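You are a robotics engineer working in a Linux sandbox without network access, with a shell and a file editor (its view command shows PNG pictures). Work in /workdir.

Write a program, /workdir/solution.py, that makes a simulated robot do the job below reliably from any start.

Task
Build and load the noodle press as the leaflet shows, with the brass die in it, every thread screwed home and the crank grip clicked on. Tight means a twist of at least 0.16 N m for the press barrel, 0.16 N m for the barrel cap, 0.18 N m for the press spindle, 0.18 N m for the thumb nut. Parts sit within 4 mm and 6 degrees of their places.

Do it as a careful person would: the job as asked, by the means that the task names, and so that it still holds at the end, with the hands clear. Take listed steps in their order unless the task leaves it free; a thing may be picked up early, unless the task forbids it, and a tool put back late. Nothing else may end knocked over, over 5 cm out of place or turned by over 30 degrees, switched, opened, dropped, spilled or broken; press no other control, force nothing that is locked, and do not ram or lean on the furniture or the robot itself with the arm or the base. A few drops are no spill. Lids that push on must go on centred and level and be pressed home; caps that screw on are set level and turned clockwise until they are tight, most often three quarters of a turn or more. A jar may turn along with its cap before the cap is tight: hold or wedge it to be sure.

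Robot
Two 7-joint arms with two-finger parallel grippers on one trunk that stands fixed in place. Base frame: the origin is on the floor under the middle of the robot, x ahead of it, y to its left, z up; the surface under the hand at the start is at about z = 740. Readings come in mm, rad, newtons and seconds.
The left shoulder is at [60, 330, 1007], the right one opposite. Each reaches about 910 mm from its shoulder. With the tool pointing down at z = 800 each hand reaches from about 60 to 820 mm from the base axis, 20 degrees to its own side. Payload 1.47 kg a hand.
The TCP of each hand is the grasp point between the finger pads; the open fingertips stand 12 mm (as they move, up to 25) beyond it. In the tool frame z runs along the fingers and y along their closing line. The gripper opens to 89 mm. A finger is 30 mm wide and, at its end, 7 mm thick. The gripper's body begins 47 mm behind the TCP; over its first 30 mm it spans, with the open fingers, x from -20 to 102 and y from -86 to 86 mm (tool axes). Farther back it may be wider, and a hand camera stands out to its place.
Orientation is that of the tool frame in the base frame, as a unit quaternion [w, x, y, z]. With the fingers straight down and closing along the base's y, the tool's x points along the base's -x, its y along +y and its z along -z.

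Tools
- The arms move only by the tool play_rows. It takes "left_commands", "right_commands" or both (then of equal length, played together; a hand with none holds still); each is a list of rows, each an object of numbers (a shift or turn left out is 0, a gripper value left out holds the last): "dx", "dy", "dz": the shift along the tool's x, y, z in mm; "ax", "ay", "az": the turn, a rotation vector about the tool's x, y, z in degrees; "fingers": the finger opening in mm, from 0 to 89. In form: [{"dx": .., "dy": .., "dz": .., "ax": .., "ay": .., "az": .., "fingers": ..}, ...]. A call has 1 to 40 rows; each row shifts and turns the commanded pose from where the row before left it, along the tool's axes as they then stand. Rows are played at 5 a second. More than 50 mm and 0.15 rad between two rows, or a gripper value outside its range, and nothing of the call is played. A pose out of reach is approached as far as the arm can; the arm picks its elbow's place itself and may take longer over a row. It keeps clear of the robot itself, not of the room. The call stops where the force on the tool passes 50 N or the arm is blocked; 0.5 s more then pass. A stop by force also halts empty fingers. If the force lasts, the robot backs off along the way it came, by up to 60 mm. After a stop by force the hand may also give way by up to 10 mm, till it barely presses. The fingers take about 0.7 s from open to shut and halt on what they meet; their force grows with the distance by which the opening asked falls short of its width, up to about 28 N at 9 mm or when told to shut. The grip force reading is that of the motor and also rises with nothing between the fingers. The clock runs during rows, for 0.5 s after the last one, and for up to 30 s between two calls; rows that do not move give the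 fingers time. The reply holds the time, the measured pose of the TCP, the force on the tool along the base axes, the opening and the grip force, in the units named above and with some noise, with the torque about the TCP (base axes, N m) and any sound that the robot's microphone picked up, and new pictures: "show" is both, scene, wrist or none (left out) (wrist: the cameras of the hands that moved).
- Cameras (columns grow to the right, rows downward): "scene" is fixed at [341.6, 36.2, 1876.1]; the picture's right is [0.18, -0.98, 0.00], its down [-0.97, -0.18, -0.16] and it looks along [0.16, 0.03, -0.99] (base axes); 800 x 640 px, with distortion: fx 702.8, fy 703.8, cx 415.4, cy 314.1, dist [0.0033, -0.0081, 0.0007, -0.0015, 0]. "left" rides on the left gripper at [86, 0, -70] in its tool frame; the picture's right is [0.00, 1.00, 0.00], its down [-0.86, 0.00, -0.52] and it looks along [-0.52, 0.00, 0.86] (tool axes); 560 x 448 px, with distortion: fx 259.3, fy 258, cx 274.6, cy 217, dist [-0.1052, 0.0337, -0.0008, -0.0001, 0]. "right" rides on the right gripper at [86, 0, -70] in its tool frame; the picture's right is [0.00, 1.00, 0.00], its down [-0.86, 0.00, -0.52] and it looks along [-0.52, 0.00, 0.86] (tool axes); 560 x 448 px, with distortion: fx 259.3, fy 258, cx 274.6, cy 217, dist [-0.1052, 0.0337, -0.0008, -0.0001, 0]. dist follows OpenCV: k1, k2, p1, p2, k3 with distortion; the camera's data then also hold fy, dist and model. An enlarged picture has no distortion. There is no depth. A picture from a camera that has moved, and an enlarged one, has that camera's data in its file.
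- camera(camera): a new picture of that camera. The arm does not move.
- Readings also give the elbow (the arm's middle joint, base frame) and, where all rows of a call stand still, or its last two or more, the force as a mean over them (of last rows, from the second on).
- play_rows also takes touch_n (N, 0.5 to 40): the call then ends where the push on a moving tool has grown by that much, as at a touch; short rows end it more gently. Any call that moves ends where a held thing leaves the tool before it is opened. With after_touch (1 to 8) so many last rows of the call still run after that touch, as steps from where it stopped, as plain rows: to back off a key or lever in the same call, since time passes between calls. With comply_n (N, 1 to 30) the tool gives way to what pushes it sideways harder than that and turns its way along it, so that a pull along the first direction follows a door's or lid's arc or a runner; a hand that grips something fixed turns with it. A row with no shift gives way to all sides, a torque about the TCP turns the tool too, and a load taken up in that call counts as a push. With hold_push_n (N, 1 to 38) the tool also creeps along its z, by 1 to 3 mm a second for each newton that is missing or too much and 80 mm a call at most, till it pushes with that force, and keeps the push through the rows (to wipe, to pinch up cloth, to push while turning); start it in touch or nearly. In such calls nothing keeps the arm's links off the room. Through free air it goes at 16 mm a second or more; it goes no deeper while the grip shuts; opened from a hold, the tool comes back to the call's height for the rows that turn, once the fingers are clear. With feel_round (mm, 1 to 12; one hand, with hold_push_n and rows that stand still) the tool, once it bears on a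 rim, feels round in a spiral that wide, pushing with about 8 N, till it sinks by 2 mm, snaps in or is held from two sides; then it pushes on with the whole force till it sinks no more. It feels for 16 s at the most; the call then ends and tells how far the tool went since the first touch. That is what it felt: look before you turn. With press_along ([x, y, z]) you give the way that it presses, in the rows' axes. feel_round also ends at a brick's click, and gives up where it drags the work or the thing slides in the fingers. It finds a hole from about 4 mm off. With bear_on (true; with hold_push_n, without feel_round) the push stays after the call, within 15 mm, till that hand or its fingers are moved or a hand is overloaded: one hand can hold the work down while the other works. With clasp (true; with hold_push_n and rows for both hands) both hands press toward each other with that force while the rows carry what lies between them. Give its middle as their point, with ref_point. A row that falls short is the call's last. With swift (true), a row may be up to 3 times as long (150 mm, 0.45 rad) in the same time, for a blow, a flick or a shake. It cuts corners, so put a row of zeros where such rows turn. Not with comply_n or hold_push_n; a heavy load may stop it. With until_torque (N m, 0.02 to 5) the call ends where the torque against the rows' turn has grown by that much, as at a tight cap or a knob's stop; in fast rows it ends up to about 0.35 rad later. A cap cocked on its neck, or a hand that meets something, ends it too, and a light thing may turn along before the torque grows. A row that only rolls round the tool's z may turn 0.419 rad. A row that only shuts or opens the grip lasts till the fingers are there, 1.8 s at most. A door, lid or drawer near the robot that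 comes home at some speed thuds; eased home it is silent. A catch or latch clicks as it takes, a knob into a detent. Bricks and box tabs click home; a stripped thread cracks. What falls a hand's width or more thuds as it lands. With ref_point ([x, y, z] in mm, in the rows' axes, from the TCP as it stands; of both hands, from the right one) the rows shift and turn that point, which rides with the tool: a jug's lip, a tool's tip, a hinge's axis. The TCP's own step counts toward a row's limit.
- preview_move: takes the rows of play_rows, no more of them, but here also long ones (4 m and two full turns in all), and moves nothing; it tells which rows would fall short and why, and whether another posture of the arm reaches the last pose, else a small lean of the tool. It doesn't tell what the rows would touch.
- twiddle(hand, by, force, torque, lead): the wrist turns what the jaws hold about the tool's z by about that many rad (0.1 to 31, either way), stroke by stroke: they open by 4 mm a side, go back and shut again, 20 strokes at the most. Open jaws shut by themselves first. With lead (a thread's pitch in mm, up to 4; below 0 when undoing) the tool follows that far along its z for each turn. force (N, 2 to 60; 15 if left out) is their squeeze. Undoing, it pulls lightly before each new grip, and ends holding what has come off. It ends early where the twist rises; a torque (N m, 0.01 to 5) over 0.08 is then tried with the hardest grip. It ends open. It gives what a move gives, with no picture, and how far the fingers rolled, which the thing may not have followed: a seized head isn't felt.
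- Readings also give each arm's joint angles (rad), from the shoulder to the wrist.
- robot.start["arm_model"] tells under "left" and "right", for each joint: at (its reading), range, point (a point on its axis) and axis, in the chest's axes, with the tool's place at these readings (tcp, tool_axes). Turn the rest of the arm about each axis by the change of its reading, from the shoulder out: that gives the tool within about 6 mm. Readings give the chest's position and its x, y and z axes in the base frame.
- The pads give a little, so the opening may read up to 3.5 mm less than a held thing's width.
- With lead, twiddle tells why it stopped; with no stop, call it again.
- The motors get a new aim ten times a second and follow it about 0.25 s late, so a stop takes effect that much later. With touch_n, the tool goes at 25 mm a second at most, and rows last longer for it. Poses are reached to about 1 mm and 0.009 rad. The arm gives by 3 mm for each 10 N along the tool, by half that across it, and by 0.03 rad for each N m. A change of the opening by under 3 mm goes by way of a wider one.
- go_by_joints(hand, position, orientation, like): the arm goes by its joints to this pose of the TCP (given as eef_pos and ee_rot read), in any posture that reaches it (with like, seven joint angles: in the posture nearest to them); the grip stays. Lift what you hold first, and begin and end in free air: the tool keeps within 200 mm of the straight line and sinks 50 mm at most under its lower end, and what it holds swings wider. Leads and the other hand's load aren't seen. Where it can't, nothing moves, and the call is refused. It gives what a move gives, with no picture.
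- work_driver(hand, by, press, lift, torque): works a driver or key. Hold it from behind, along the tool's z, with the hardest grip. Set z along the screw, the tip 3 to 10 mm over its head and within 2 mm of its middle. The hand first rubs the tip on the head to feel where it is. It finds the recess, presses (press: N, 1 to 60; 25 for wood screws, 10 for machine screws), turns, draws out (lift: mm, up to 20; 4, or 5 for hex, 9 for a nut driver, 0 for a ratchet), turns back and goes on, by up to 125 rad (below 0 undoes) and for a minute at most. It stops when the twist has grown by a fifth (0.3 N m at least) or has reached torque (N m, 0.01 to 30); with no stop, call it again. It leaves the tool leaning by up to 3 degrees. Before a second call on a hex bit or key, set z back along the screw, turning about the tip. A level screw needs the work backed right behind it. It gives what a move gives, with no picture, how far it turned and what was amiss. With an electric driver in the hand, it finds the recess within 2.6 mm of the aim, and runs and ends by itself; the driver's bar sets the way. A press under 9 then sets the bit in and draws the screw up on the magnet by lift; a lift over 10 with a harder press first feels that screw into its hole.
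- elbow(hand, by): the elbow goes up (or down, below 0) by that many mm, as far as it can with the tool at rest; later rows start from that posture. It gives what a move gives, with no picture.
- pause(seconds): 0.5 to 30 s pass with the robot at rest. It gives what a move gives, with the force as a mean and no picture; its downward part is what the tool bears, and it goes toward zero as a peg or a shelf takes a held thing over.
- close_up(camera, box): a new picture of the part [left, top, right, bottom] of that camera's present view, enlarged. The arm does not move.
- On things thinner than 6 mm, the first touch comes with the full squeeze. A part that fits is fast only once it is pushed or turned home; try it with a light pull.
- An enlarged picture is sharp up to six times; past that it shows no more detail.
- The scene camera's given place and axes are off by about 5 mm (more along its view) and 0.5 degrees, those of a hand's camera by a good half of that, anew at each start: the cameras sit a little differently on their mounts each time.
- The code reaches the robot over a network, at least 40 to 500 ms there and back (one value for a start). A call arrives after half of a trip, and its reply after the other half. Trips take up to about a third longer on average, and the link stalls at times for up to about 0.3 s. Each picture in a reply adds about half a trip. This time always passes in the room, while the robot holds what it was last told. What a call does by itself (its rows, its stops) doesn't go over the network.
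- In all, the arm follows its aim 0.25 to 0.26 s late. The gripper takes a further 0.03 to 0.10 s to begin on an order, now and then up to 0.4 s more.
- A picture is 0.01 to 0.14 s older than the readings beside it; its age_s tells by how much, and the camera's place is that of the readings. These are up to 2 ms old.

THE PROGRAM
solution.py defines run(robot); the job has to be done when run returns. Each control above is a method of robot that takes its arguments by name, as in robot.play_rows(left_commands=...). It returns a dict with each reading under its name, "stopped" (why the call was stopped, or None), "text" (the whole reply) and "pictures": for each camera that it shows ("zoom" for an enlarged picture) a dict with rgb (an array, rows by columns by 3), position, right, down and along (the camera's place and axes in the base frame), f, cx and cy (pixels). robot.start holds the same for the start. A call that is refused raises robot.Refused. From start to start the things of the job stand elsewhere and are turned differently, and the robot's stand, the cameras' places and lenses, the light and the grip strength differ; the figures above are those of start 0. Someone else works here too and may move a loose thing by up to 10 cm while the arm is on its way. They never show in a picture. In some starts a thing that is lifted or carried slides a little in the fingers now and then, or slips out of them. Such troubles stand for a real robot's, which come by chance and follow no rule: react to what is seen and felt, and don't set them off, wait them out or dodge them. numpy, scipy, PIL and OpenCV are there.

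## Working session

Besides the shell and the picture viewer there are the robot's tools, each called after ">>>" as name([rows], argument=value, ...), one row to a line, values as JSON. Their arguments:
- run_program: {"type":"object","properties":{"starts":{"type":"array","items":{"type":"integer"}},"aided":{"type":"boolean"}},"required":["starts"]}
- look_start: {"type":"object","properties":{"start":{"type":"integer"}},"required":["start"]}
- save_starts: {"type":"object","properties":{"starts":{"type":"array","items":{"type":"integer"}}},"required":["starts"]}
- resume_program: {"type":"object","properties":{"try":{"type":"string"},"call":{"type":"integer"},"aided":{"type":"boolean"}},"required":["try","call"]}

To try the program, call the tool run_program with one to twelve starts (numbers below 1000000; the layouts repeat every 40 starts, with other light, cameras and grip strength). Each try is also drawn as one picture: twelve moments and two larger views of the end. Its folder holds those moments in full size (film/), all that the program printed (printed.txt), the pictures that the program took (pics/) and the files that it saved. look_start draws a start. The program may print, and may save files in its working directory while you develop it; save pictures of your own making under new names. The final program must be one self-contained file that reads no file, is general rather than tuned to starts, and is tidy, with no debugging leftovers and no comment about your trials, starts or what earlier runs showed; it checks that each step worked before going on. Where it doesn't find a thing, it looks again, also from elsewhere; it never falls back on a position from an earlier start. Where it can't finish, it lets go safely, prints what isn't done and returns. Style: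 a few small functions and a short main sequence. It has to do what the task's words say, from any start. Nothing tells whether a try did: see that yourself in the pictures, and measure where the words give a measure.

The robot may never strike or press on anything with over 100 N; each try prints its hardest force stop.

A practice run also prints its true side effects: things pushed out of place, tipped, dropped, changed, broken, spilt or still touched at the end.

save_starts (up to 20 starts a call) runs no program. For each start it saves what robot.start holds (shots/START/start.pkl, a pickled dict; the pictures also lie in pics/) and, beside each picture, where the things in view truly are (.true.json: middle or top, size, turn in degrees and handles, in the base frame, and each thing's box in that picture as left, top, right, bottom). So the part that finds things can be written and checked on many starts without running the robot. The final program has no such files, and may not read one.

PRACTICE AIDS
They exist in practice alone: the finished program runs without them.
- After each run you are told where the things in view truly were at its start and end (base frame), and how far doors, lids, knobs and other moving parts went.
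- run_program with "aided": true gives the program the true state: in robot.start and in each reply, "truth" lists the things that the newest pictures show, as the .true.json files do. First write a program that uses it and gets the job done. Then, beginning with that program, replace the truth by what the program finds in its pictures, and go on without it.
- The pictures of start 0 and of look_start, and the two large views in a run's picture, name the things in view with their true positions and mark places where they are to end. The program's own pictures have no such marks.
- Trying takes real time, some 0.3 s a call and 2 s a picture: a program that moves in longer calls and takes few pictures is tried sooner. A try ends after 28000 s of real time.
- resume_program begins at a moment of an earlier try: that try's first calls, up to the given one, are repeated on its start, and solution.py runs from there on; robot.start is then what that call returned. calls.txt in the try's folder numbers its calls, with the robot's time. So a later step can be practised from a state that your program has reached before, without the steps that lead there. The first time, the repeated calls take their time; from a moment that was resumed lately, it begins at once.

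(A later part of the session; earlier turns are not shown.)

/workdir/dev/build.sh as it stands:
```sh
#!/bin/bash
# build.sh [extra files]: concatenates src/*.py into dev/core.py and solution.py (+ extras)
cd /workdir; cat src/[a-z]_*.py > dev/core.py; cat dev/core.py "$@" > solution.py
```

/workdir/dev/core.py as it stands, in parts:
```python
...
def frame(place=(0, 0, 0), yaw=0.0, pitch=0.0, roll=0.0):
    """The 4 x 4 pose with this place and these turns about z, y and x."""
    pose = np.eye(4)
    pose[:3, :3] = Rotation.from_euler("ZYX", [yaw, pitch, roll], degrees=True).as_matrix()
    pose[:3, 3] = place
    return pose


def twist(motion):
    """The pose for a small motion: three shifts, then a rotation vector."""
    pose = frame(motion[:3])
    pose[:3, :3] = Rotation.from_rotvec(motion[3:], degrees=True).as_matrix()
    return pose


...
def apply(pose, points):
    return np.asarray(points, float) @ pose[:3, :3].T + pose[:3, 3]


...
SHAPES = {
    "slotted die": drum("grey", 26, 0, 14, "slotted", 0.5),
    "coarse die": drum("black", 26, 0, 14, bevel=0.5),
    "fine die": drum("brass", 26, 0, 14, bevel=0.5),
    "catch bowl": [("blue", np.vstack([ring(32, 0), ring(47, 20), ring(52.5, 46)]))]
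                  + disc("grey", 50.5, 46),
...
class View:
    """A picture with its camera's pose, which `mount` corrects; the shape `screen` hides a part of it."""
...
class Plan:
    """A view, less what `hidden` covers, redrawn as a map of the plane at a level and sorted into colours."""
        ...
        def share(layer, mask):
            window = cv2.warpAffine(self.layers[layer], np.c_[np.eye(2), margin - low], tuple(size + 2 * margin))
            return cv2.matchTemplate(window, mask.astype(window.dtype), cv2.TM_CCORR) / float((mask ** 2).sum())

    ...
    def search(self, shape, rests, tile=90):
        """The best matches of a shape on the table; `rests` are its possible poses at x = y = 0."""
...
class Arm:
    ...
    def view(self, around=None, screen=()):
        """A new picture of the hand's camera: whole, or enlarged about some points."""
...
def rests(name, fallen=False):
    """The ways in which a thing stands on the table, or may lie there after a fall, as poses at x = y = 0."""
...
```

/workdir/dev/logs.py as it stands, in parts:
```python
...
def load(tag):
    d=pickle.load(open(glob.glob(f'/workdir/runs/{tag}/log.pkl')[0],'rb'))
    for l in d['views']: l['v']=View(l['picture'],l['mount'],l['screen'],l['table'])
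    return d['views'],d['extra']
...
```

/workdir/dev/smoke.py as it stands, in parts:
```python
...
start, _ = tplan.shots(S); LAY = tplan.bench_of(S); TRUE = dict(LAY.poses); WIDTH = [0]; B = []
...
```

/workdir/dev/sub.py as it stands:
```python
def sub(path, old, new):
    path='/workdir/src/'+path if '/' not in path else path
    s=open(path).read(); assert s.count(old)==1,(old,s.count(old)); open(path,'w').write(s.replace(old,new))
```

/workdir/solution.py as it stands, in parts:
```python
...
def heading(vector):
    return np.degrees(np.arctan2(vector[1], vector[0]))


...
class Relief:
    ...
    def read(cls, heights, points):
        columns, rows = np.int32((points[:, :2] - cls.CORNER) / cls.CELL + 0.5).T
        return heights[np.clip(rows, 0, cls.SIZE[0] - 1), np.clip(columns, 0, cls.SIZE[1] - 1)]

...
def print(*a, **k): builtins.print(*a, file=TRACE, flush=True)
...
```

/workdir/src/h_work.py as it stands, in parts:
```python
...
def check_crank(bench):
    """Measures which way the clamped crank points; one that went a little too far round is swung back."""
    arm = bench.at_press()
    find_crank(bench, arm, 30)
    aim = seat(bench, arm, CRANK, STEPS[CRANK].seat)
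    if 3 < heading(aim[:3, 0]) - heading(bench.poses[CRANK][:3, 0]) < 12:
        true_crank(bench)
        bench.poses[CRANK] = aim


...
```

```bash
cd /workdir/dev; cat > /tmp/e2.py <<'E'
from sub import sub
sub('h_work.py', "    if 3 < heading(aim", "    if 2 < heading(aim")
E
PYTHONPATH=. python /tmp/e2.py; cd ..; bash dev/build.sh; python - <<'E'
import ast,re
src=open('solution.py').read(); t=ast.parse(src)
names=[]
for n in ast.walk(t):
    if isinstance(n,(ast.FunctionDef,ast.ClassDef)): names.append(n.name)
    elif isinstance(n,ast.Import): names+=[a.asname or a.name for a in n.names]
    elif isinstance(n,ast.ImportFrom): names+=[a.name for a in n.names]
for n in t.body:
    if isinstance(n,ast.Assign):
        names+=[x.id for x in ast.walk(n.targets[0]) if isinstance(x,ast.Name)]
print('unused',[n for n in names if len(re.findall(r'\b'+n+r'\b',src))<2])
print('long',[(i+1,len(l)) for i,l in enumerate(src.split('\n')) if len(l)>120]); print(len(src.split('\n')))
print([l for l in src.split('\n') if 'print(' in l or 'open(' in l and 'is_open' not in l or 'truth' in l])
E
sed -n '/^# -* making parts fast/,$p' solution.py
```

```text
unused []
long [(398, 121), (907, 122), (1034, 121)]
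1654
['def footprint(name, pose):', '                taken = any(collide(footprint(name, pose), footprint(*thing)) for thing in poses.items())', '            print(f"Trying again, because {trouble}.")', '        print("The press is built and loaded.")', '        print(f"Stopped, because {trouble}. Not done: {\', \'.join(to_do)}.")', '        print(f"The hands are not clear, because {trouble}.")']
# ---------------------------------------------------------------- making parts fast

def push(bench, direction, distance):
    """Pushes the bowl toward the pins with the shut fingers, from this far off; tells whether it came up to them."""
    tip, relief, ways = (0, 0, fingertip(0)), bench.relief(), []
    for arm, side in itertools.product(bench.arms, (-1, 1)):
        start = apply(arm.stand @ frame(yaw=direction), (-distance, 0, 26))
        ways.append(approach(arm, relief, holding(tip, start, (direction + 90 * side, 0, -30 * side)), [0], 60))
    if direction and not any(ways):
        return False
    way = handiest(ways, "the bowl")
    arm, line = way.arm, way.arm.stand @ frame(yaw=direction)
    arm.fingers(0)
    bench.travel(arm, way.hover)
    arm.settle(way.stance)
    met = arm.move(way.stance + (*(distance - 45) * line[:3, 0], 0, 0, 0), step=1.2, touch_n=2.5)
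    reached = apply(np.linalg.inv(line) @ arm.tool, tip)[0]
    arm.move(way.stance, way.hover, step=15)
    return met and reached > -62


def push_bowl(bench):
    """Pushes the bowl straight in, then slantwise from either side, which centres it between the pins."""
    if not push(bench, 0, 105):
        raise Trouble("the bowl did not come up against the pins")
    bench.poses[BOWL] = bench.poses["stand"]
    for direction in (-22, 22):
        push(bench, direction, 75)


def grasp_fitted(bench, name):
    """Shuts an upright hand on a part that sits on the press; returns the arm."""
    hold, pose = holds(name)[0], bench.poses[name]
    arm = next((arm for arm in bench.arms if length((arm.tool @ hold.pose - pose)[:3, 3]) < 8), None)
    if arm is None:
        relief, height = bench.relief(name), pose[2, 3] - BOARD
        ways = [best_approach(arm, relief, hold, alike(name, seat(bench, arm, name, height))) for arm in bench.arms]
        way = handiest(ways, f"the {name}")
        arm = way.arm
        arm.fingers(hold.width + SLACK)
        bench.travel(arm, way.hover)
        reach_down(arm, way.stance, hold)
    grasp(arm, hold)
    return arm


def turn(bench, arm, step, angle):
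    """Turns the part in the fingers by up to this many rad, and opens them; tells whether it is tight."""
    why = ""
    while abs(angle) > 0.5 and not why:
        reply = bench.robot.twiddle(hand=arm.side, by=float(np.clip(angle, -30, 30)), force=20, torque=step.torque,
                                    lead=float(np.copysign(step.lead, angle)))
        arm.note(reply, anew=True)
        rolled = np.copysign(float(re.search(r"fingers rolled: (\S+)", reply["text"])[1]), angle)
        bench.turned, angle = bench.turned + rolled, angle - rolled
        why = reply["stopped"] or ("no headway" if abs(rolled) < 0.5 else "")
    if arm.opening < step.width + 5:
        arm.fingers(step.width + SLACK)
    arm.unwind()
    return "torque asked" in why


def snug(arm, step):
    """Eases the spindle right up to its stop: any play that is left would turn the crank out of line."""
    arm.fingers(0)
    arm.move(*between(arm.stance, arm.stance - (0, 0, 0, 16, 0, 0), 1, turn=2), until_torque=0.4)
    arm.fingers(step.width + SLACK)


def true_crank(bench):
    """Swings the crank into line with the board by closing the fingers on either side of its pin."""
    relief, ways = bench.relief(CRANK), []
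    for arm, side, tilt in itertools.product(bench.arms, (-90, 90), (0, -15, 15)):
        pin = apply(seat(bench, arm, CRANK, STEPS[CRANK].seat) @ PIN, 12 * UP)
        stance = holding((0, 0, fingertip(10)), pin, (heading(arm.stand[:3, 0]) + side, tilt, 0))
        ways.append(approach(arm, relief, stance, [70], 45))
    way = handiest(ways, "the crank's pin")
    arm = way.arm
    arm.fingers(70)
    bench.travel(arm, way.hover)
    arm.settle(way.hover)
    if not arm.move(way.stance, step=4, touch_n=4):
        arm.settle(way.stance)
        arm.play([{"fingers": float(opening)} for opening in (50, 42, 34, 26, 18, 10, 10, 10)])
        arm.fingers(40)
    arm.move(way.hover, step=15)


def screw(bench, name):
    """Turns a part until it is tight; one that binds early is undone again."""
    step, arm, tight = STEPS[name], grasp_fitted(bench, name), False
    needed = 2 * np.pi * (step.rest - step.seat) / step.lead
    if name == NUT and bench.turned < needed - 3:       # the crank wanders until the nut is nearly home
        tight = turn(bench, arm, step, needed - 4 - bench.turned)
        if not tight:
            withdraw(bench, arm, name)
            true_crank(bench)
            bench.poses[name] = seat(bench, arm, name, step.seat + 0.5)
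            arm = grasp_fitted(bench, name)
    tight = tight or turn(bench, arm, step, 1.5 * needed + 6)
    if tight and bench.turned < 0.5 * needed:
        turn(bench, arm, step, -bench.turned - 1)
        tight = False
    if tight and name in (SPINDLE, NUT):
        snug(arm, step)
    withdraw(bench, arm, name)
    if not tight:
        raise Trouble(f"the {name} did not get tight")


def find_crank(bench, arm, span, shape=SHAPES[CRANK]):
    """Measures which way the fitted crank points."""
    found = measure(bench, arm, shape, bench.poses[CRANK], (1, 1, 0, 0, 0, span))
    if found is not None:
        bench.poses[CRANK] = found


def check_crank(bench):
    """Measures which way the clamped crank points; one that went a little too far round is swung back."""
    arm = bench.at_press()
    find_crank(bench, arm, 30)
    aim = seat(bench, arm, CRANK, STEPS[CRANK].seat)
    if 2 < heading(aim[:3, 0]) - heading(bench.poses[CRANK][:3, 0]) < 12:
        true_crank(bench)
        bench.poses[CRANK] = aim


def is_home(bench, name):
    """Looks straight down on a part's place and tells whether the part sits there."""
    shape, arm = SHAPES[name], bench.at_press()
    pose = seat(bench, arm, name, STEPS[name].seat)
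    bench.face(arm, apply(pose, 2 * middle(shape)[2] * UP), (86, 0, 100), 0)
    bench.poses[name] = pose
    if name == DOUGH:       # in the barrel's shade it has no colour, but it hides the brass die
        shape, die = [("shade", points) for _, points in shape], apply(pose, ring(10, 0))
        _, green, blue = np.median(arm.view(die).colours(die), 0)
        if blue < 0.3 * green + 3:
            return False
    found = measure(bench, arm, shape, pose, (5, 5, 0, 0, 0, 6 * (name == CRANK)))
    return found is not None and length((found - pose)[:2, 3]) < {DOUGH: 6, BOWL: 4.5}.get(name, 3.5)


def fit(bench, name):
    """Brings a part into its place, makes it fast and checks it."""
    make_room(bench, name)
    if name not in bench.fitted:
        put(bench, take(bench, name))
    bench.busy = name
    if name == BOWL:
        push_bowl(bench)
    elif STEPS[name].lead:
        screw(bench, name)
    if not is_home(bench, name):
        raise Trouble(f"the {name} does not sit right")
    if name == NUT:
        check_crank(bench)


# ---------------------------------------------------------------- when things go wrong

def look_for(bench, name):
    """Finds a part anew; if it is due and lies in its place, it counts as put there."""
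    step, arm = STEPS[name], bench.arms[0]
    bench.fitted = [other for other in bench.fitted if other != name]
    bench.racked.discard(name)
    due = list(STEPS).index(name) == len(bench.fitted)
    if due and name in (DOUGH, PISTON) and is_home(bench, name):
        return bench.fitted.append(name)
    bench.poses.pop(name, None)
    home = [seat(bench, arm, name, step.seat)] if due else []
    bench.poses[name] = pose = bench.find(name, home)
    if due and name not in (CRANK, GRIP) and slant(pose) < 5:
        x, y, z = (pose - home[0])[:3, 3]
        near = -40 < x < 5 and abs(y) < 8 if name == BOWL else np.hypot(x, y) < 2.5
        if near and -2.5 < z < step.rest - step.seat + 2.5:
            bench.fitted.append(name)


def free_hands(bench):
    """Sets down what the hands carry, and lets go of what they only grip."""
    for arm in bench.arms:
        if arm.load:
            relief = bench.relief()
            spots = [spot + height * UP for height in (0, 5, 12) for spot in spare_spots(bench, arm.load.name)]
            spot = next((spot for spot in spots if place_approach(bench, arm, relief, arm.load, spot)), None)
            if spot is None:
                raise Trouble(f"there is no room for the {arm.load.name}")
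            set_down(bench, arm, spot)
        elif arm.squeeze > 10:
            arm.fingers(arm.opening + SLACK)


def recover(bench):
    """Frees the hands and finds out where things are now."""
    free_hands(bench)
    if bench.busy not in bench.fitted:
        bench.poses.pop(bench.busy, None)
        bench.racked.discard(bench.busy)
    bench.survey(bench.standing())
    if bench.busy and not (bench.busy == BOWL and BOWL in bench.fitted):
        look_for(bench, bench.busy)


def persist(bench, action, *names, tries=6):
    """Does something; after a mishap it looks again and has another go."""
    for left in reversed(range(tries)):
        try:
            if left < tries - 1:
                recover(bench)
            action(bench, *names)
            bench.busy = None
            return
        except (Trouble, bench.robot.Refused) as trouble:
            if not left:
                raise
            print(f"Trying again, because {trouble}.")


# ---------------------------------------------------------------- the job

def get_ready(bench):
    """Parks the arms, finds everything and calibrates the hands' cameras."""
    for arm in bench.arms:
        arm.rise(TABLE + 300)
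        arm.unfold(0)
        arm.move(arm.parking)
    bench.survey([name for name in SHAPES if name not in IN_RACK])
    for arm in bench.arms:
        bench.calibrate(arm)


def look_ahead(bench, names):
    """Makes room for these parts now: what stands behind the press is hard to reach once it is tall."""
    for name in names:
        behind = name not in IN_RACK and bench.poses[name][0, 3] > bench.poses["stand"][0, 3]
        make_room(bench, name, margin=12 * behind)


def stand_back(bench):
    free_hands(bench)
    for arm in bench.arms:
        bench.park(arm)


def run(robot):
    bench, to_do = Bench(robot), list(STEPS)
    try:
        persist(bench, get_ready)
        while to_do:
            if to_do[0] == BARREL:
                persist(bench, look_ahead, to_do[1:])
            persist(bench, fit, to_do[0])
            to_do.pop(0)
        print("The press is built and loaded.")
    except (Trouble, robot.Refused) as trouble:
        print(f"Stopped, because {trouble}. Not done: {', '.join(to_do)}.")
    try:
        stand_back(bench)
    except (Trouble, robot.Refused) as trouble:
        print(f"The hands are not clear, because {trouble}.")
```

```bash
cd /workdir; awk 'length>120' solution.py
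```

```text
        colours = np.average([share(*pair) for pair in masks.items()], 0, [mask.sum() ** 0.5 for mask in masks.values()])
        for back, lean in sorted(itertools.product(range(0, 300, 20), range(0, 45, 4)), key=lambda by: by[0] + 6 * by[1]):
                view.pose, place = view.given @ twist(guess[:6]), apply(stand @ frame((*guess[6:8], 0), guess[8]), point)
```

```bash
cd /workdir/dev; cat > /tmp/e2.py <<'E'
from sub import sub
sub('c_vision.py', """        colours = np.average([share(*pair) for pair in masks.items()], 0, [mask.sum() ** 0.5 for mask in masks.values()])
""", """        weights = [mask.sum() ** 0.5 for mask in masks.values()]
        colours = np.average([share(*pair) for pair in masks.items()], 0, weights)
""")
sub('f_bench.py', """        for back, lean in sorted(itertools.product(range(0, 300, 20), range(0, 45, 4)), key=lambda by: by[0] + 6 * by[1]):
""", """        concessions = itertools.product(range(0, 300, 20), range(0, 45, 4))
        for back, lean in sorted(concessions, key=lambda by: by[0] + 6 * by[1]):
""")
sub('f_bench.py', """                view.pose, place = view.given @ twist(guess[:6]), apply(stand @ frame((*guess[6:8], 0), guess[8]), point)
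""", """                view.pose = view.given @ twist(guess[:6])
                place = apply(stand @ frame((*guess[6:8], 0), guess[8]), point)
""")
E
PYTHONPATH=. python /tmp/e2.py; cd ..; bash dev/build.sh; cd dev; export OMP_NUM_THREADS=1; timeout 300 python smoke.py 9 0; python - <<'E'
from core import *
import pickle
d=pickle.load(open('../shots/3/start.pkl','rb'))
p=Plan(View(d['pictures']['scene'])); print(max(p.search(SHAPES['stand'],rests('stand')),key=first))
E
cp ../solution.py /workdir/dev/plain_v1.py
```

```text
die die bowl die barrel dough piston cap spindle crank nut grip The press is built and loaded.
9 calls 389
(0.38742810433746183, array([[  1.        ,   0.        ,   0.        , 507.81925809],
       [  0.        ,   1.        ,   0.        , -90.7563799 ],
       [  0.        ,   0.        ,   1.        , 760.        ],
       [  0.        ,   0.        ,   0.        ,   1.        ]]))
```

>>> run_program(starts=[20,21,22,23,24,25,26,27,28,29])

```text
start 20: the program ran to its end; ended at 1073 s after 423 calls; force stops 0; side effects: none; picture: runs/041_start20/film.png
truly, at the start (base frame, mm): catch bowl middle [464.0, 6.0, 763.0], turned 8.0 degrees; fine die middle [803.0, -1.0, 747.0], turned 120.0 degrees; slotted die middle [572.0, 342.0, 747.0], turned 41.0 degrees; coarse die middle [656.0, 153.0, 747.0], turned 53.0 degrees; rice dough middle [735.0, -99.0, 769.0], turned -120.0 degrees; press piston middle [672.0, -565.0, 755.0], turned -154.0 degrees; press crank middle [750.0, -389.0, 759.0], turned 154.0 degrees; press barrel middle [894.0, -126.0, 792.0], turned -86.0 degrees; barrel cap middle [881.0, -280.0, 754.0], turned 92.0 degrees; press spindle middle [752.0, -209.0, 799.0], turned -90.0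 degrees; thumb nut middle [678.0, -293.0, 747.0], turned 146.0 degrees; crank grip middle [753.0, -294.0, 791.0], turned -90.0 degrees; dough saucer middle [590.0, -330.0, 747.0], turned -90.0 degrees
truly, at the end (base frame, mm): catch bowl middle [616.0, -100.0, 783.0], turned -41.0 degrees; fine die middle [614.0, -100.0, 852.0], turned 104.0 degrees; slotted die middle [614.0, 15.0, 762.0], turned 130.0 degrees; coarse die middle [616.0, -215.0, 762.0], turned 86.0 degrees; rice dough middle [810.0, -98.0, 762.0], turned 142.0 degrees; press piston middle [672.0, -565.0, 755.0], turned -154.0 degrees; press crank middle [750.0, -389.0, 759.0], turned 154.0 degrees; press barrel middle [615.0, -100.0, 898.0], turned 94.0 degrees; barrel cap middle [881.0, -280.0, 754.0], turned 92.0 degrees; press spindle middle [752.0, -209.0, 799.0], turned -90.0 degrees; thumb nut middle [678.0, -293.0, 747.0], turned 146.0 degrees; crank grip middle [753.0, -294.0, 791.0], turned -90.0 degrees
Trying again, because the rice dough slipped out of the fingers.
Trying again, because the rice dough can't be set aside.
Trying again, because the rice dough can't be set aside.
Trying again, because the rice dough can't be set aside.
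Trying again, because the rice dough can't be set aside.
Stopped, because the rice dough can't be set aside. Not done: rice dough, press piston, barrel cap, press spindle, press crank, thumb nut, crank grip.

start 21: the program ran to its end; ended at 404 s after 202 calls; force stops 0; side effects: none; picture: runs/041_start21/film.png
truly, at the start (base frame, mm): catch bowl middle [561.0, 97.0, 763.0], turned -84.0 degrees; fine die middle [787.0, 46.0, 747.0], turned -147.0 degrees; slotted die middle [596.0, 304.0, 747.0], turned -94.0 degrees; coarse die middle [685.0, 163.0, 747.0], turned -40.0 degrees; rice dough middle [684.0, -18.0, 769.0], turned 5.0 degrees; press piston middle [837.0, -304.0, 755.0], turned -136.0 degrees; press crank middle [866.0, -158.0, 759.0], turned 111.0 degrees; press barrel middle [753.0, 260.0, 792.0], turned 12.0 degrees; barrel cap middle [556.0, -439.0, 754.0], turned 44.0 degrees; press spindle middle [681.0, -109.0, 799.0], turned -56.0 degrees; thumb nut middle [675.0, -351.0, 747.0], turned 118.0 degrees; crank grip middle [728.0, -179.0, 791.0], turned -56.0 degrees; dough saucer middle [540.0, -330.0, 747.0], turned -90.0 degrees
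truly, at the end (base frame, mm): catch bowl middle [567.0, -100.0, 783.0], turned -56.0 degrees; fine die middle [787.0, 46.0, 747.0], turned -147.0 degrees; slotted die middle [565.0, 15.0, 762.0], turned -4.0 degrees; coarse die middle [566.0, -216.0, 762.0], turned -10.0 degrees; rice dough middle [684.0, -18.0, 769.0], turned 5.0 degrees; press piston middle [837.0, -304.0, 755.0], turned -136.0 degrees; press crank middle [866.0, -158.0, 759.0], turned 111.0 degrees; press barrel middle [753.0, 260.0, 792.0], turned 12.0 degrees; barrel cap middle [556.0, -439.0, 754.0], turned 44.0 degrees; press spindle middle [681.0, -109.0, 799.0], turned -56.0 degrees; thumb nut middle [675.0, -351.0, 747.0], turned 118.0 degrees; crank grip middle [728.0, -179.0, 791.0], turned -56.0 degrees; dough saucer middle [540.0, -330.0, 747.0], turned -90.0 degrees
Trying again, because the right arm was stopped: out of reach.
Trying again, because the right arm was stopped: out of reach.
Trying again, because the right arm was stopped: out of reach.
Trying again, because the right arm was stopped: out of reach.
Trying again, because the right arm was stopped: out of reach.
Stopped, because the right arm was stopped: out of reach. Not done: fine die, press barrel, rice dough, press piston, barrel cap, press spindle, press crank, thumb nut, crank grip.
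The hands are not clear, because the right arm was stopped: out of reach.

start 22: the program ran to its end; ended at 87 s after 32 calls; force stops 0; side effects: none; picture: runs/041_start22/film.png
truly, at the start (base frame, mm): catch bowl middle [554.0, 66.0, 763.0], turned -77.0 degrees; fine die middle [783.0, -227.0, 747.0], turned 140.0 degrees; slotted die middle [668.0, -77.0, 747.0], turned -72.0 degrees; coarse die middle [693.0, 176.0, 747.0], turned 135.0 degrees; rice dough middle [341.0, -213.0, 769.0], turned 150.0 degrees; press piston middle [663.0, -515.0, 755.0], turned -49.0 degrees; press crank middle [742.0, -391.0, 759.0], turned 71.0 degrees; press barrel middle [394.0, 211.0, 792.0], turned 23.0 degrees; barrel cap middle [617.0, -401.0, 754.0], turned -122.0 degrees; press spindle middle [665.0, -164.0, 799.0], turned -111.0 degrees; thumb nut middle [473.0, -588.0, 747.0], turned -86.0 degrees; crank grip middle [634.0, -243.0, 791.0], turned -111.0 degrees; dough saucer middle [490.0, -380.0, 747.0], turned -90.0 degrees; spindle rack middle [649.0, -206.0, 761.0], turned -111.0 degrees
truly, at the end (base frame, mm): catch bowl middle [554.0, 66.0, 763.0], turned -77.0 degrees; fine die middle [783.0, -227.0, 747.0], turned 140.0 degrees; slotted die middle [668.0, -77.0, 747.0], turned -72.0 degrees; coarse die middle [693.0, 176.0, 747.0], turned 135.0 degrees; rice dough middle [341.0, -213.0, 769.0], turned 150.0 degrees; press piston middle [663.0, -515.0, 755.0], turned -49.0 degrees; press crank middle [742.0, -391.0, 759.0], turned 71.0 degrees; press barrel middle [394.0, 211.0, 792.0], turned 23.0 degrees; barrel cap middle [617.0, -401.0, 754.0], turned -122.0 degrees; press spindle middle [665.0, -164.0, 799.0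], turned -111.0 degrees; thumb nut middle [473.0, -588.0, 747.0], turned -86.0 degrees; crank grip middle [634.0, -243.0, 791.0], turned -111.0 degrees; spindle rack middle [649.0, -206.0, 761.0], turned -111.0 degrees; dough saucer middle [490.0, -380.0, 747.0], turned -90.0 degrees; leaflet middle [904.0, 118.0, 873.0], turned -85.0 degrees
Trying again, because the left arm has no free way.
Trying again, because the left arm has no free way.
Trying again, because the left arm has no free way.
Trying again, because the left arm has no free way.
Trying again, because the left arm has no free way.
Stopped, because the left arm has no free way. Not done: slotted die, coarse die, catch bowl, fine die, press barrel, rice dough, press piston, barrel cap, press spindle, press crank, thumb nut, crank grip.
The hands are not clear, because the left arm has no free way.

start 23: the program ran to its end; ended at 1301 s after 584 calls; force stops 0; side effects: none; picture: runs/041_start23/film.png
truly, at the start (base frame, mm): catch bowl middle [594.0, 277.0, 763.0], turned -83.0 degrees; fine die middle [697.0, 418.0, 747.0], turned -163.0 degrees; slotted die middle [344.0, 295.0, 747.0], turned -66.0 degrees; coarse die middle [522.0, 475.0, 747.0], turned 171.0 degrees; rice dough middle [577.0, -299.0, 769.0], turned 37.0 degrees; press piston middle [377.0, -86.0, 755.0], turned 119.0 degrees; press crank middle [719.0, -237.0, 759.0], turned -48.0 degrees; press barrel middle [731.0, 249.0, 792.0], turned -178.0 degrees; barrel cap middle [375.0, -315.0, 754.0], turned 158.0 degrees; press spindle middle [667.0, 106.0, 799.0], turned -66.0 degrees; thumb nut middle [604.0, -125.0, 747.0], turned -14.0 degrees; crank grip middle [702.0, 29.0, 791.0], turned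 -66.0 degrees; dough saucer middle [490.0, -180.0, 747.0], turned -90.0 degrees; spindle rack middle [686.0, 65.0, 761.0], turned -66.0 degrees
truly, at the end (base frame, mm): catch bowl middle [517.0, 50.0, 783.0], turned -161.0 degrees; slotted die middle [515.0, 163.0, 764.0], turned 9.0 degrees; coarse die middle [515.0, -65.0, 762.0], turned 66.0 degrees; press crank middle [514.0, 16.0, 1047.0], turned -91.0 degrees; press barrel middle [515.0, 50.0, 898.0], turned -29.0 degrees; barrel cap middle [515.0, 50.0, 953.0], turned -157.0 degrees; press spindle middle [515.0, 50.0, 1001.0], turned -115.0 degrees; thumb nut middle [515.0, 50.0, 1048.0], turned 44.0 degrees; crank grip middle [514.0, -20.0, 1061.0], turned -12.0 degrees
The press is built and loaded.

start 24: the program ran to its end; ended at 1693 s after 699 calls; force stops 0; side effects: none; picture: runs/041_start24/film.png
truly, at the start (base frame, mm): catch bowl middle [420.0, 209.0, 763.0], turned 44.0 degrees; fine die middle [628.0, 127.0, 747.0], turned 127.0 degrees; slotted die middle [533.0, 396.0, 747.0], turned -15.0 degrees; coarse die middle [665.0, 248.0, 747.0], turned -25.0 degrees; rice dough middle [581.0, -369.0, 769.0], turned -104.0 degrees; press piston middle [272.0, -67.0, 755.0], turned 126.0 degrees; press crank middle [805.0, -10.0, 759.0], turned 40.0 degrees; press barrel middle [697.0, 28.0, 792.0], turned -107.0 degrees; barrel cap middle [721.0, -340.0, 754.0], turned 142.0 degrees; press spindle middle [679.0, -61.0, 799.0], turned -102.0 degrees; thumb nut middle [698.0, -219.0, 747.0], turned 40.0 degrees; crank grip middle [661.0, -144.0, 791.0], turned -102.0 degrees; dough saucer middle [490.0, -230.0, 747.0], turned -90.0 degrees; spindle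 rack middle [670.0, -105.0, 761.0], turned -102.0 degrees
truly, at the end (base frame, mm): catch bowl middle [516.0, 0.0, 783.0], turned -15.0 degrees; slotted die middle [515.0, 114.0, 762.0], turned -106.0 degrees; coarse die middle [514.0, -114.0, 762.0], turned -85.0 degrees; press piston middle [516.0, 0.0, 932.0], turned 157.0 degrees; press crank middle [514.0, -34.0, 1047.0], turned -91.0 degrees; press barrel middle [515.0, 0.0, 898.0], turned 73.0 degrees; barrel cap middle [515.0, 0.0, 953.0], turned 171.0 degrees; press spindle middle [515.0, 0.0, 1001.0], turned -139.0 degrees; thumb nut middle [515.0, 0.0, 1048.0], turned 61.0 degrees; crank grip middle [513.0, -70.0, 1061.0], turned -91.0 degrees
Trying again, because the fine die is not where it was.
The press is built and loaded.

start 25: the program ran to its end; ended at 1639 s after 640 calls; force stops 0; side effects: none; picture: runs/041_start25/film.png
truly, at the start (base frame, mm): catch bowl middle [427.0, 199.0, 763.0], turned -88.0 degrees; fine die middle [767.0, 172.0, 747.0], turned -14.0 degrees; slotted die middle [603.0, 249.0, 747.0], turned 145.0 degrees; coarse die middle [662.0, 349.0, 747.0], turned 32.0 degrees; rice dough middle [828.0, -289.0, 769.0], turned 34.0 degrees; press piston middle [417.0, -301.0, 755.0], turned 133.0 degrees; press crank middle [636.0, -360.0, 759.0], turned 82.0 degrees; press barrel middle [671.0, 86.0, 792.0], turned 126.0 degrees; barrel cap middle [777.0, -188.0, 754.0], turned 70.0 degrees; press spindle middle [685.0, -74.0, 799.0], turned -87.0 degrees; thumb nut middle [664.0, -244.0, 747.0], turned -158.0 degrees; crank grip middle [689.0, -159.0, 791.0], turned -87.0 degrees; charcoal basket middle [493.0, -980.0, 768.0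], turned -90.0 degrees
truly, at the end (base frame, mm): catch bowl middle [567.0, 0.0, 783.0], turned -60.0 degrees; fine die middle [565.0, -1.0, 852.0], turned -25.0 degrees; slotted die middle [565.0, 114.0, 762.0], turned 83.0 degrees; coarse die middle [565.0, -114.0, 762.0], turned -57.0 degrees; press crank middle [565.0, -34.0, 1047.0], turned -91.0 degrees; press barrel middle [565.0, 0.0, 898.0], turned -64.0 degrees; barrel cap middle [565.0, 0.0, 953.0], turned 85.0 degrees; press spindle middle [565.0, 0.0, 1001.0], turned -128.0 degrees; thumb nut middle [565.0, 0.0, 1048.0], turned -169.0 degrees; crank grip middle [564.0, -70.0, 1061.0], turned -72.0 degrees
Trying again, because the slotted die is not where it was.
Trying again, because the fine die slipped out of the fingers.
Trying again, because the press barrel slipped out of the fingers.
The press is built and loaded.

start 26: the program ran to its end; ended at 1595 s after 608 calls; force stops 0; side effects: none; picture: runs/041_start26/film.png
truly, at the start (base frame, mm): catch bowl middle [462.0, 98.0, 763.0], turned -121.0 degrees; fine die middle [800.0, 1.0, 747.0], turned 170.0 degrees; slotted die middle [727.0, 174.0, 747.0], turned -157.0 degrees; coarse die middle [685.0, -105.0, 747.0], turned -31.0 degrees; rice dough middle [779.0, -386.0, 769.0], turned -58.0 degrees; press piston middle [416.0, -496.0, 755.0], turned -129.0 degrees; press crank middle [800.0, -131.0, 759.0], turned 84.0 degrees; press barrel middle [683.0, 62.0, 792.0], turned 90.0 degrees; barrel cap middle [582.0, -535.0, 754.0], turned -178.0 degrees; press spindle middle [673.0, -192.0, 799.0], turned -88.0 degrees; thumb nut middle [642.0, -401.0, 747.0], turned -11.0 degrees; crank grip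 middle [675.0, -277.0, 791.0], turned -88.0 degrees; dough saucer middle [540.0, -330.0, 747.0], turned -90.0 degrees; spindle rack middle [674.0, -237.0, 761.0], turned -88.0 degrees
truly, at the end (base frame, mm): catch bowl middle [567.0, -100.0, 783.0], turned 178.0 degrees; fine die middle [565.0, -101.0, 852.0], turned -175.0 degrees; slotted die middle [564.0, 13.0, 762.0], turned 142.0 degrees; coarse die middle [565.0, -214.0, 762.0], turned -150.0 degrees; press crank middle [568.0, -134.0, 1047.0], turned -86.0 degrees; press barrel middle [565.0, -100.0, 898.0], turned -107.0 degrees; barrel cap middle [565.0, -100.0, 953.0], turned -132.0 degrees; press spindle middle [565.0, -100.0, 1001.0], turned -124.0 degrees; thumb nut middle [565.0, -100.0, 1048.0], turned -7.0 degrees; crank grip middle [570.0, -170.0, 1061.0], turned -73.0 degrees
The press is built and loaded.

start 27: the program ran to its end; ended at 1508 s after 690 calls; force stops 0; side effects: none; picture: runs/041_start27/film.png
truly, at the start (base frame, mm): catch bowl middle [508.0, 325.0, 763.0], turned 98.0 degrees; fine die middle [734.0, 85.0, 747.0], turned -134.0 degrees; slotted die middle [696.0, 260.0, 747.0], turned -92.0 degrees; coarse die middle [637.0, 360.0, 747.0], turned -95.0 degrees; rice dough middle [565.0, -242.0, 769.0], turned 149.0 degrees; press piston middle [345.0, -112.0, 755.0], turned -46.0 degrees; press crank middle [689.0, -269.0, 759.0], turned 17.0 degrees; press barrel middle [746.0, 353.0, 792.0], turned 64.0 degrees; barrel cap middle [427.0, 89.0, 754.0], turned -161.0 degrees; press spindle middle [691.0, -18.0, 799.0], turned -62.0 degrees; thumb nut middle [824.0, -76.0, 747.0], turned -70.0 degrees; crank grip middle [731.0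, -93.0, 791.0], turned -62.0 degrees; dough saucer middle [540.0, -130.0, 747.0], turned -90.0 degrees
truly, at the end (base frame, mm): catch bowl middle [566.0, 100.0, 783.0], turned 10.0 degrees; slotted die middle [566.0, 216.0, 762.0], turned -17.0 degrees; coarse die middle [566.0, -14.0, 762.0], turned -20.0 degrees; press crank middle [564.0, 66.0, 1047.0], turned -91.0 degrees; press barrel middle [565.0, 100.0, 898.0], turned -146.0 degrees; barrel cap middle [565.0, 100.0, 953.0], turned -146.0 degrees; press spindle middle [565.0, 100.0, 1001.0], turned -107.0 degrees; thumb nut middle [565.0, 100.0, 1048.0], turned -38.0 degrees; crank grip middle [564.0, 30.0, 1061.0], turned -45.0 degrees
Trying again, because the fine die is not where it was.
The press is built and loaded.

start 28: the program ran to its end; ended at 87 s after 32 calls; force stops 0; side effects: none; picture: runs/041_start28/film.png
truly, at the start (base frame, mm): catch bowl middle [537.0, 208.0, 763.0], turned -158.0 degrees; fine die middle [713.0, -53.0, 747.0], turned -85.0 degrees; slotted die middle [338.0, -91.0, 747.0], turned 170.0 degrees; coarse die middle [652.0, 46.0, 747.0], turned 71.0 degrees; rice dough middle [716.0, -417.0, 769.0], turned 16.0 degrees; press piston middle [855.0, -153.0, 755.0], turned 27.0 degrees; press crank middle [705.0, -156.0, 759.0], turned 52.0 degrees; press barrel middle [759.0, 89.0, 792.0], turned 78.0 degrees; barrel cap middle [450.0, -148.0, 754.0], turned -94.0 degrees; press spindle middle [680.0, -250.0, 799.0], turned -75.0 degrees; thumb nut middle [542.0, -509.0, 747.0], turned -83.0 degrees; crank grip middle [703.0, -332.0, 791.0], turned -75.0 degrees; dough saucer middle [540.0, -380.0, 747.0], turned -90.0 degrees
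truly, at the end (base frame, mm): catch bowl middle [537.0, 208.0, 763.0], turned -158.0 degrees; fine die middle [713.0, -53.0, 747.0], turned -85.0 degrees; slotted die middle [338.0, -91.0, 747.0], turned 170.0 degrees; coarse die middle [652.0, 46.0, 747.0], turned 71.0 degrees; rice dough middle [716.0, -417.0, 769.0], turned 16.0 degrees; press piston middle [855.0, -153.0, 755.0], turned 27.0 degrees; press crank middle [705.0, -156.0, 759.0], turned 52.0 degrees; press barrel middle [759.0, 89.0, 792.0], turned 78.0 degrees; barrel cap middle [450.0, -148.0, 754.0], turned -94.0 degrees; press spindle middle [680.0, -250.0, 799.0], turned -75.0 degrees; thumb nut middle [542.0, -509.0, 747.0], turned -83.0 degrees; crank grip middle [703.0, -332.0, 791.0], turned -75.0 degrees; spindle rack middle [692.0, -293.0, 761.0], turned -75.0 degrees; dough saucer middle [540.0, -380.0, 747.0], turned -90.0 degrees; leaflet middle [940.0, 151.0, 873.0], turned -89.0 degrees
Trying again, because the left arm has no free way.
Trying again, because the left arm has no free way.
Trying again, because the left arm has no free way.
Trying again, because the left arm has no free way.
Trying again, because the left arm has no free way.
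Stopped, because the left arm has no free way. Not done: slotted die, coarse die, catch bowl, fine die, press barrel, rice dough, press piston, barrel cap, press spindle, press crank, thumb nut, crank grip.
The hands are not clear, because the left arm has no free way.

start 29: the program ran to its end; ended at 89 s after 32 calls; force stops 0; side effects: none; picture: runs/041_start29/film.png
truly, at the start (base frame, mm): catch bowl middle [489.0, 80.0, 763.0], turned 4.0 degrees; fine die middle [729.0, -253.0, 747.0], turned -6.0 degrees; slotted die middle [386.0, 232.0, 747.0], turned -78.0 degrees; coarse die middle [571.0, 220.0, 747.0], turned -35.0 degrees; rice dough middle [366.0, -212.0, 769.0], turned -125.0 degrees; press piston middle [574.0, -506.0, 755.0], turned 45.0 degrees; press crank middle [680.0, -21.0, 759.0], turned -24.0 degrees; press barrel middle [720.0, 88.0, 792.0], turned -43.0 degrees; barrel cap middle [667.0, -478.0, 754.0], turned -146.0 degrees; press spindle middle [630.0, -156.0, 799.0], turned -89.0 degrees; thumb nut middle [578.0, -384.0, 747.0], turned 13.0 degrees; crank grip middle [632.0, -241.0, 791.0], turned -89.0 degrees; dough saucer middle [490.0, -380.0, 747.0], turned -90.0 degrees; spindle rack middle [631.0, -201.0, 761.0], turned -89.0 degrees
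truly, at the end (base frame, mm): catch bowl middle [489.0, 80.0, 763.0], turned 4.0 degrees; fine die middle [729.0, -253.0, 747.0], turned -6.0 degrees; slotted die middle [386.0, 232.0, 747.0], turned -78.0 degrees; coarse die middle [571.0, 220.0, 747.0], turned -35.0 degrees; rice dough middle [366.0, -212.0, 769.0], turned -125.0 degrees; press piston middle [574.0, -506.0, 755.0], turned 45.0 degrees; press crank middle [680.0, -21.0, 759.0], turned -24.0 degrees; press barrel middle [720.0, 88.0, 792.0], turned -43.0 degrees; barrel cap middle [667.0, -478.0, 754.0], turned -146.0 degrees; press spindle middle [630.0, -156.0, 799.0], turned -89.0 degrees; thumb nut middle [578.0, -384.0, 747.0], turned 13.0 degrees; crank grip middle [632.0, -241.0, 791.0], turned -89.0 degrees; spindle rack middle [631.0, -201.0, 761.0], turned -89.0 degrees; dough saucer middle [490.0, -380.0, 747.0], turned -90.0 degrees; leaflet middle [912.0, 72.0, 873.0], turned -86.0 degrees
Trying again, because the left arm has no free way.
Trying again, because the left arm has no free way.
Trying again, because the left arm has no free way.
Trying again, because the left arm has no free way.
Trying again, because the left arm has no free way.
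Stopped, because the left arm has no free way. Not done: slotted die, coarse die, catch bowl, fine die, press barrel, rice dough, press piston, barrel cap, press spindle, press crank, thumb nut, crank grip.
The hands are not clear, because the left arm has no free way.
```

```bash
cd /workdir; ls runs/041_start22 runs/041_start22/pics runs/041_start22/film; tail -32 runs/041_start21/calls.txt | tr '\n' ';'; cat runs/041_start22/calls.txt | tr '\n' ';'
```

```text
runs/041_start22:
calls.txt
film
film.png
pics
printed.txt
solution.py

runs/041_start22/film:
00_0s.png
01_9s.png
02_18s.png
03_18s.png
04_44s.png
05_49s.png
06_63s.png
07_68s.png
08_74s.png
09_82s.png
10_87s.png
11_87s.png

runs/041_start22/pics:
000_left.json
000_left.png
000_right.json
000_right.png
000_scene.json
000_scene.png
009_scene.json
009_scene.png
015_left.json
015_left.png
018_left.json
018_left.png
022_left.json
022_left.png
027_left.json
027_left.png
032_left.json
032_left.png
171 357.7 s play_rows;172 359.0 s play_rows;173 363.3 s play_rows;174 364.4 s play_rows;175 367.0 s play_rows;176 370.9 s play_rows;177 373.0 s elbow;178 373.9 s play_rows;179 374.2 s close_up;180 377.5 s play_rows;181 379.1 s play_rows;182 382.2 s play_rows;183 383.1 s play_rows;184 384.4 s play_rows;185 385.7 s play_rows;186 386.8 s play_rows;187 387.8 s play_rows;188 389.0 s play_rows;189 390.2 s play_rows;190 391.2 s play_rows;191 392.4 s play_rows;192 393.5 s play_rows;193 394.5 s play_rows;194 395.7 s play_rows;195 396.7 s play_rows;196 397.8 s play_rows;197 398.9 s play_rows;198 400.0 s play_rows;199 401.0 s play_rows;200 402.3 s play_rows;201 403.4 s play_rows;202 404.3 s play_rows;1 1.1 s play_rows;2 4.6 s go_by_joints;3 9.1 s play_rows;4 10.1 s play_rows;5 13.6 s go_by_joints;6 18.1 s play_rows;7 18.2 s camera;8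 43.5 s go_by_joints;9 48.0 s play_rows;10 48.8 s play_rows;11 48.9 s camera;12 52.6 s play_rows;13 53.4 s play_rows;14 53.5 s camera;15 57.0 s play_rows;16 57.9 s play_rows;17 58.0 s camera;18 61.4 s play_rows;19 62.5 s elbow;20 63.3 s play_rows;21 63.4 s camera;22 67.0 s play_rows;23 68.1 s elbow;24 69.0 s play_rows;25 69.1 s camera;26 71.8 s play_rows;27 74.2 s play_rows;28 76.6 s play_rows;29 79.0 s play_rows;30 81.7 s play_rows;31 84.3 s play_rows;32 87.0 s play_rows;
```

View /workdir/runs/041_start22/film.png

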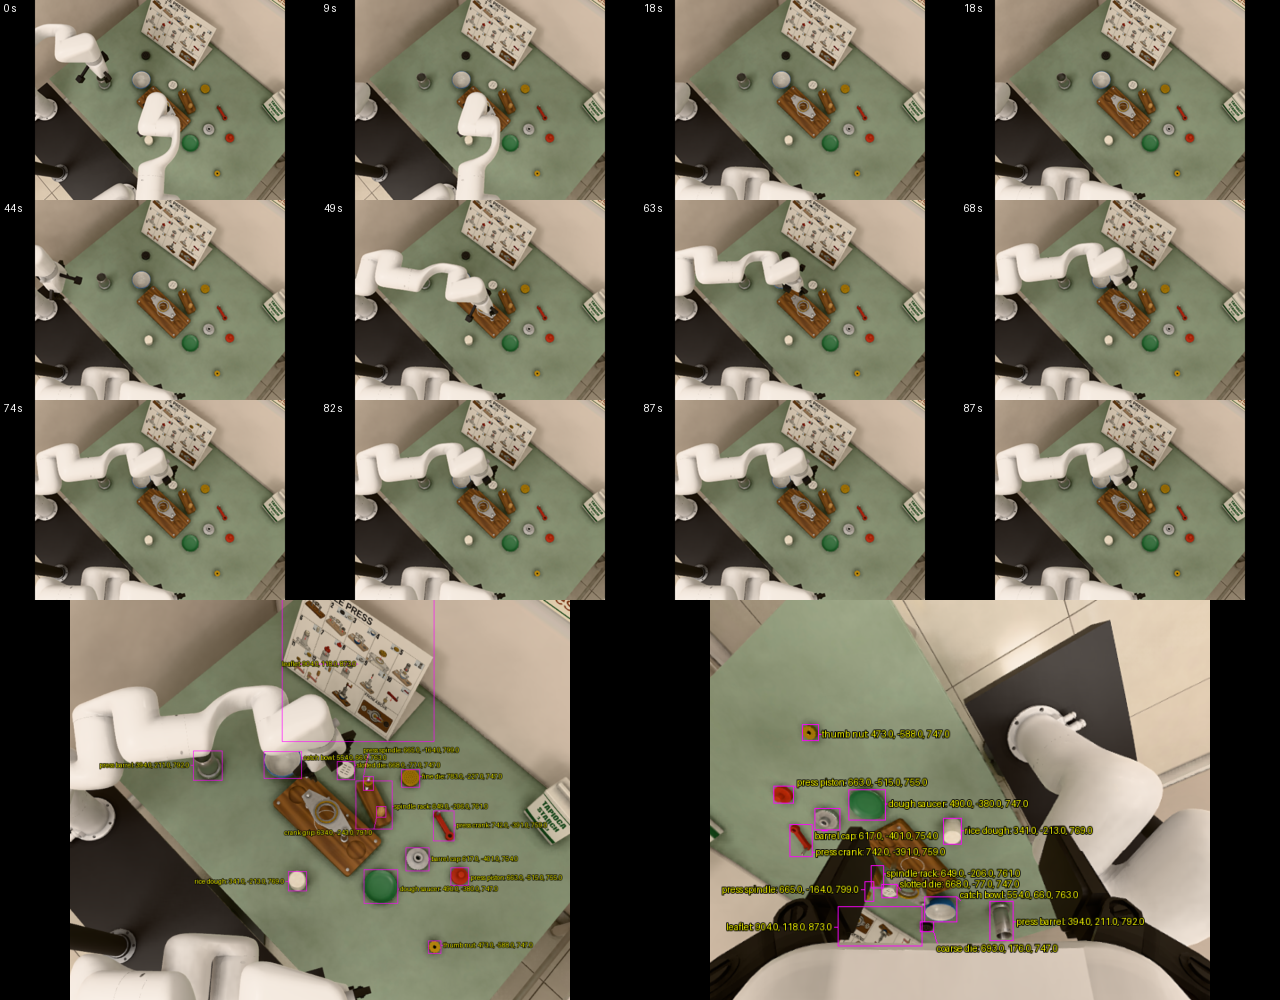

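```bash
cd /workdir; ls; ls src dev runs | head -120; wc -l src/*.py
```

```text
dev
pics
runs
shots
solution.py
src
start0
dev:
build.sh
cam7.npy
cam7left.npy
cam7right.npy
cases
cases.py
colstat.py
core.py
data.py
drops.py
e1.py
e2.py
explib.py
lab1.py
logs.py
meas.py
meas2.py
meas3.py
meas4.py
meas5.py
mont.py
mount7.npy
plain_v1.py
pr.sh
shim.py
show.py
smoke.py
sub.py
t_black.py
t_hand.py
t_s.py
t_take.py
t_wall.py
t_wall2.py
tcal.py
tcal2.py
tdet.py
tdet2.py
tfall.py
tfall2.py
tlight.py
tlight2.py
tloc.py
tloc2.py
tplan.py
vcol.py
vloc.py
x1.py
x2.py
x3.py
x4.py
x5.py
yaws.py

runs:
002_start7
003_start7
004_start7
005_start7
006_start7
007_start7
008_start7
009_start7
010_start7
011_start7
012_start7
013_start7
014_start0
015_start0
015_start10
015_start19
016_start0
016_start3
016_start4
016_start9
017_start9
018_start1
018_start9
019_start9
020_start9
021_start9
022_start1
022_start10
022_start2
022_start5
022_start6
022_start7
022_start8
022_start9
023_start1
023_start11
023_start13
023_start3
023_start46
023_start6
024_start2
026_start42
027_start1
027_start12
027_start46
027_start50
028_start3
028_start4
028_start41
028_start46
028_start5
028_start50
028_start52
028_start81
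029_start42
029_start43
029_start45
029_start49
029_start54
029_start55
029_start57
029_start59
029_start80
  108 src/a_head.py
   80 src/b_shapes.py
  277 src/c_vision.py
  230 src/d_arm.py
  112 src/e_plan.py
  243 src/f_bench.py
  164 src/g_grasp.py
  442 src/h_work.py
 1656 total
```

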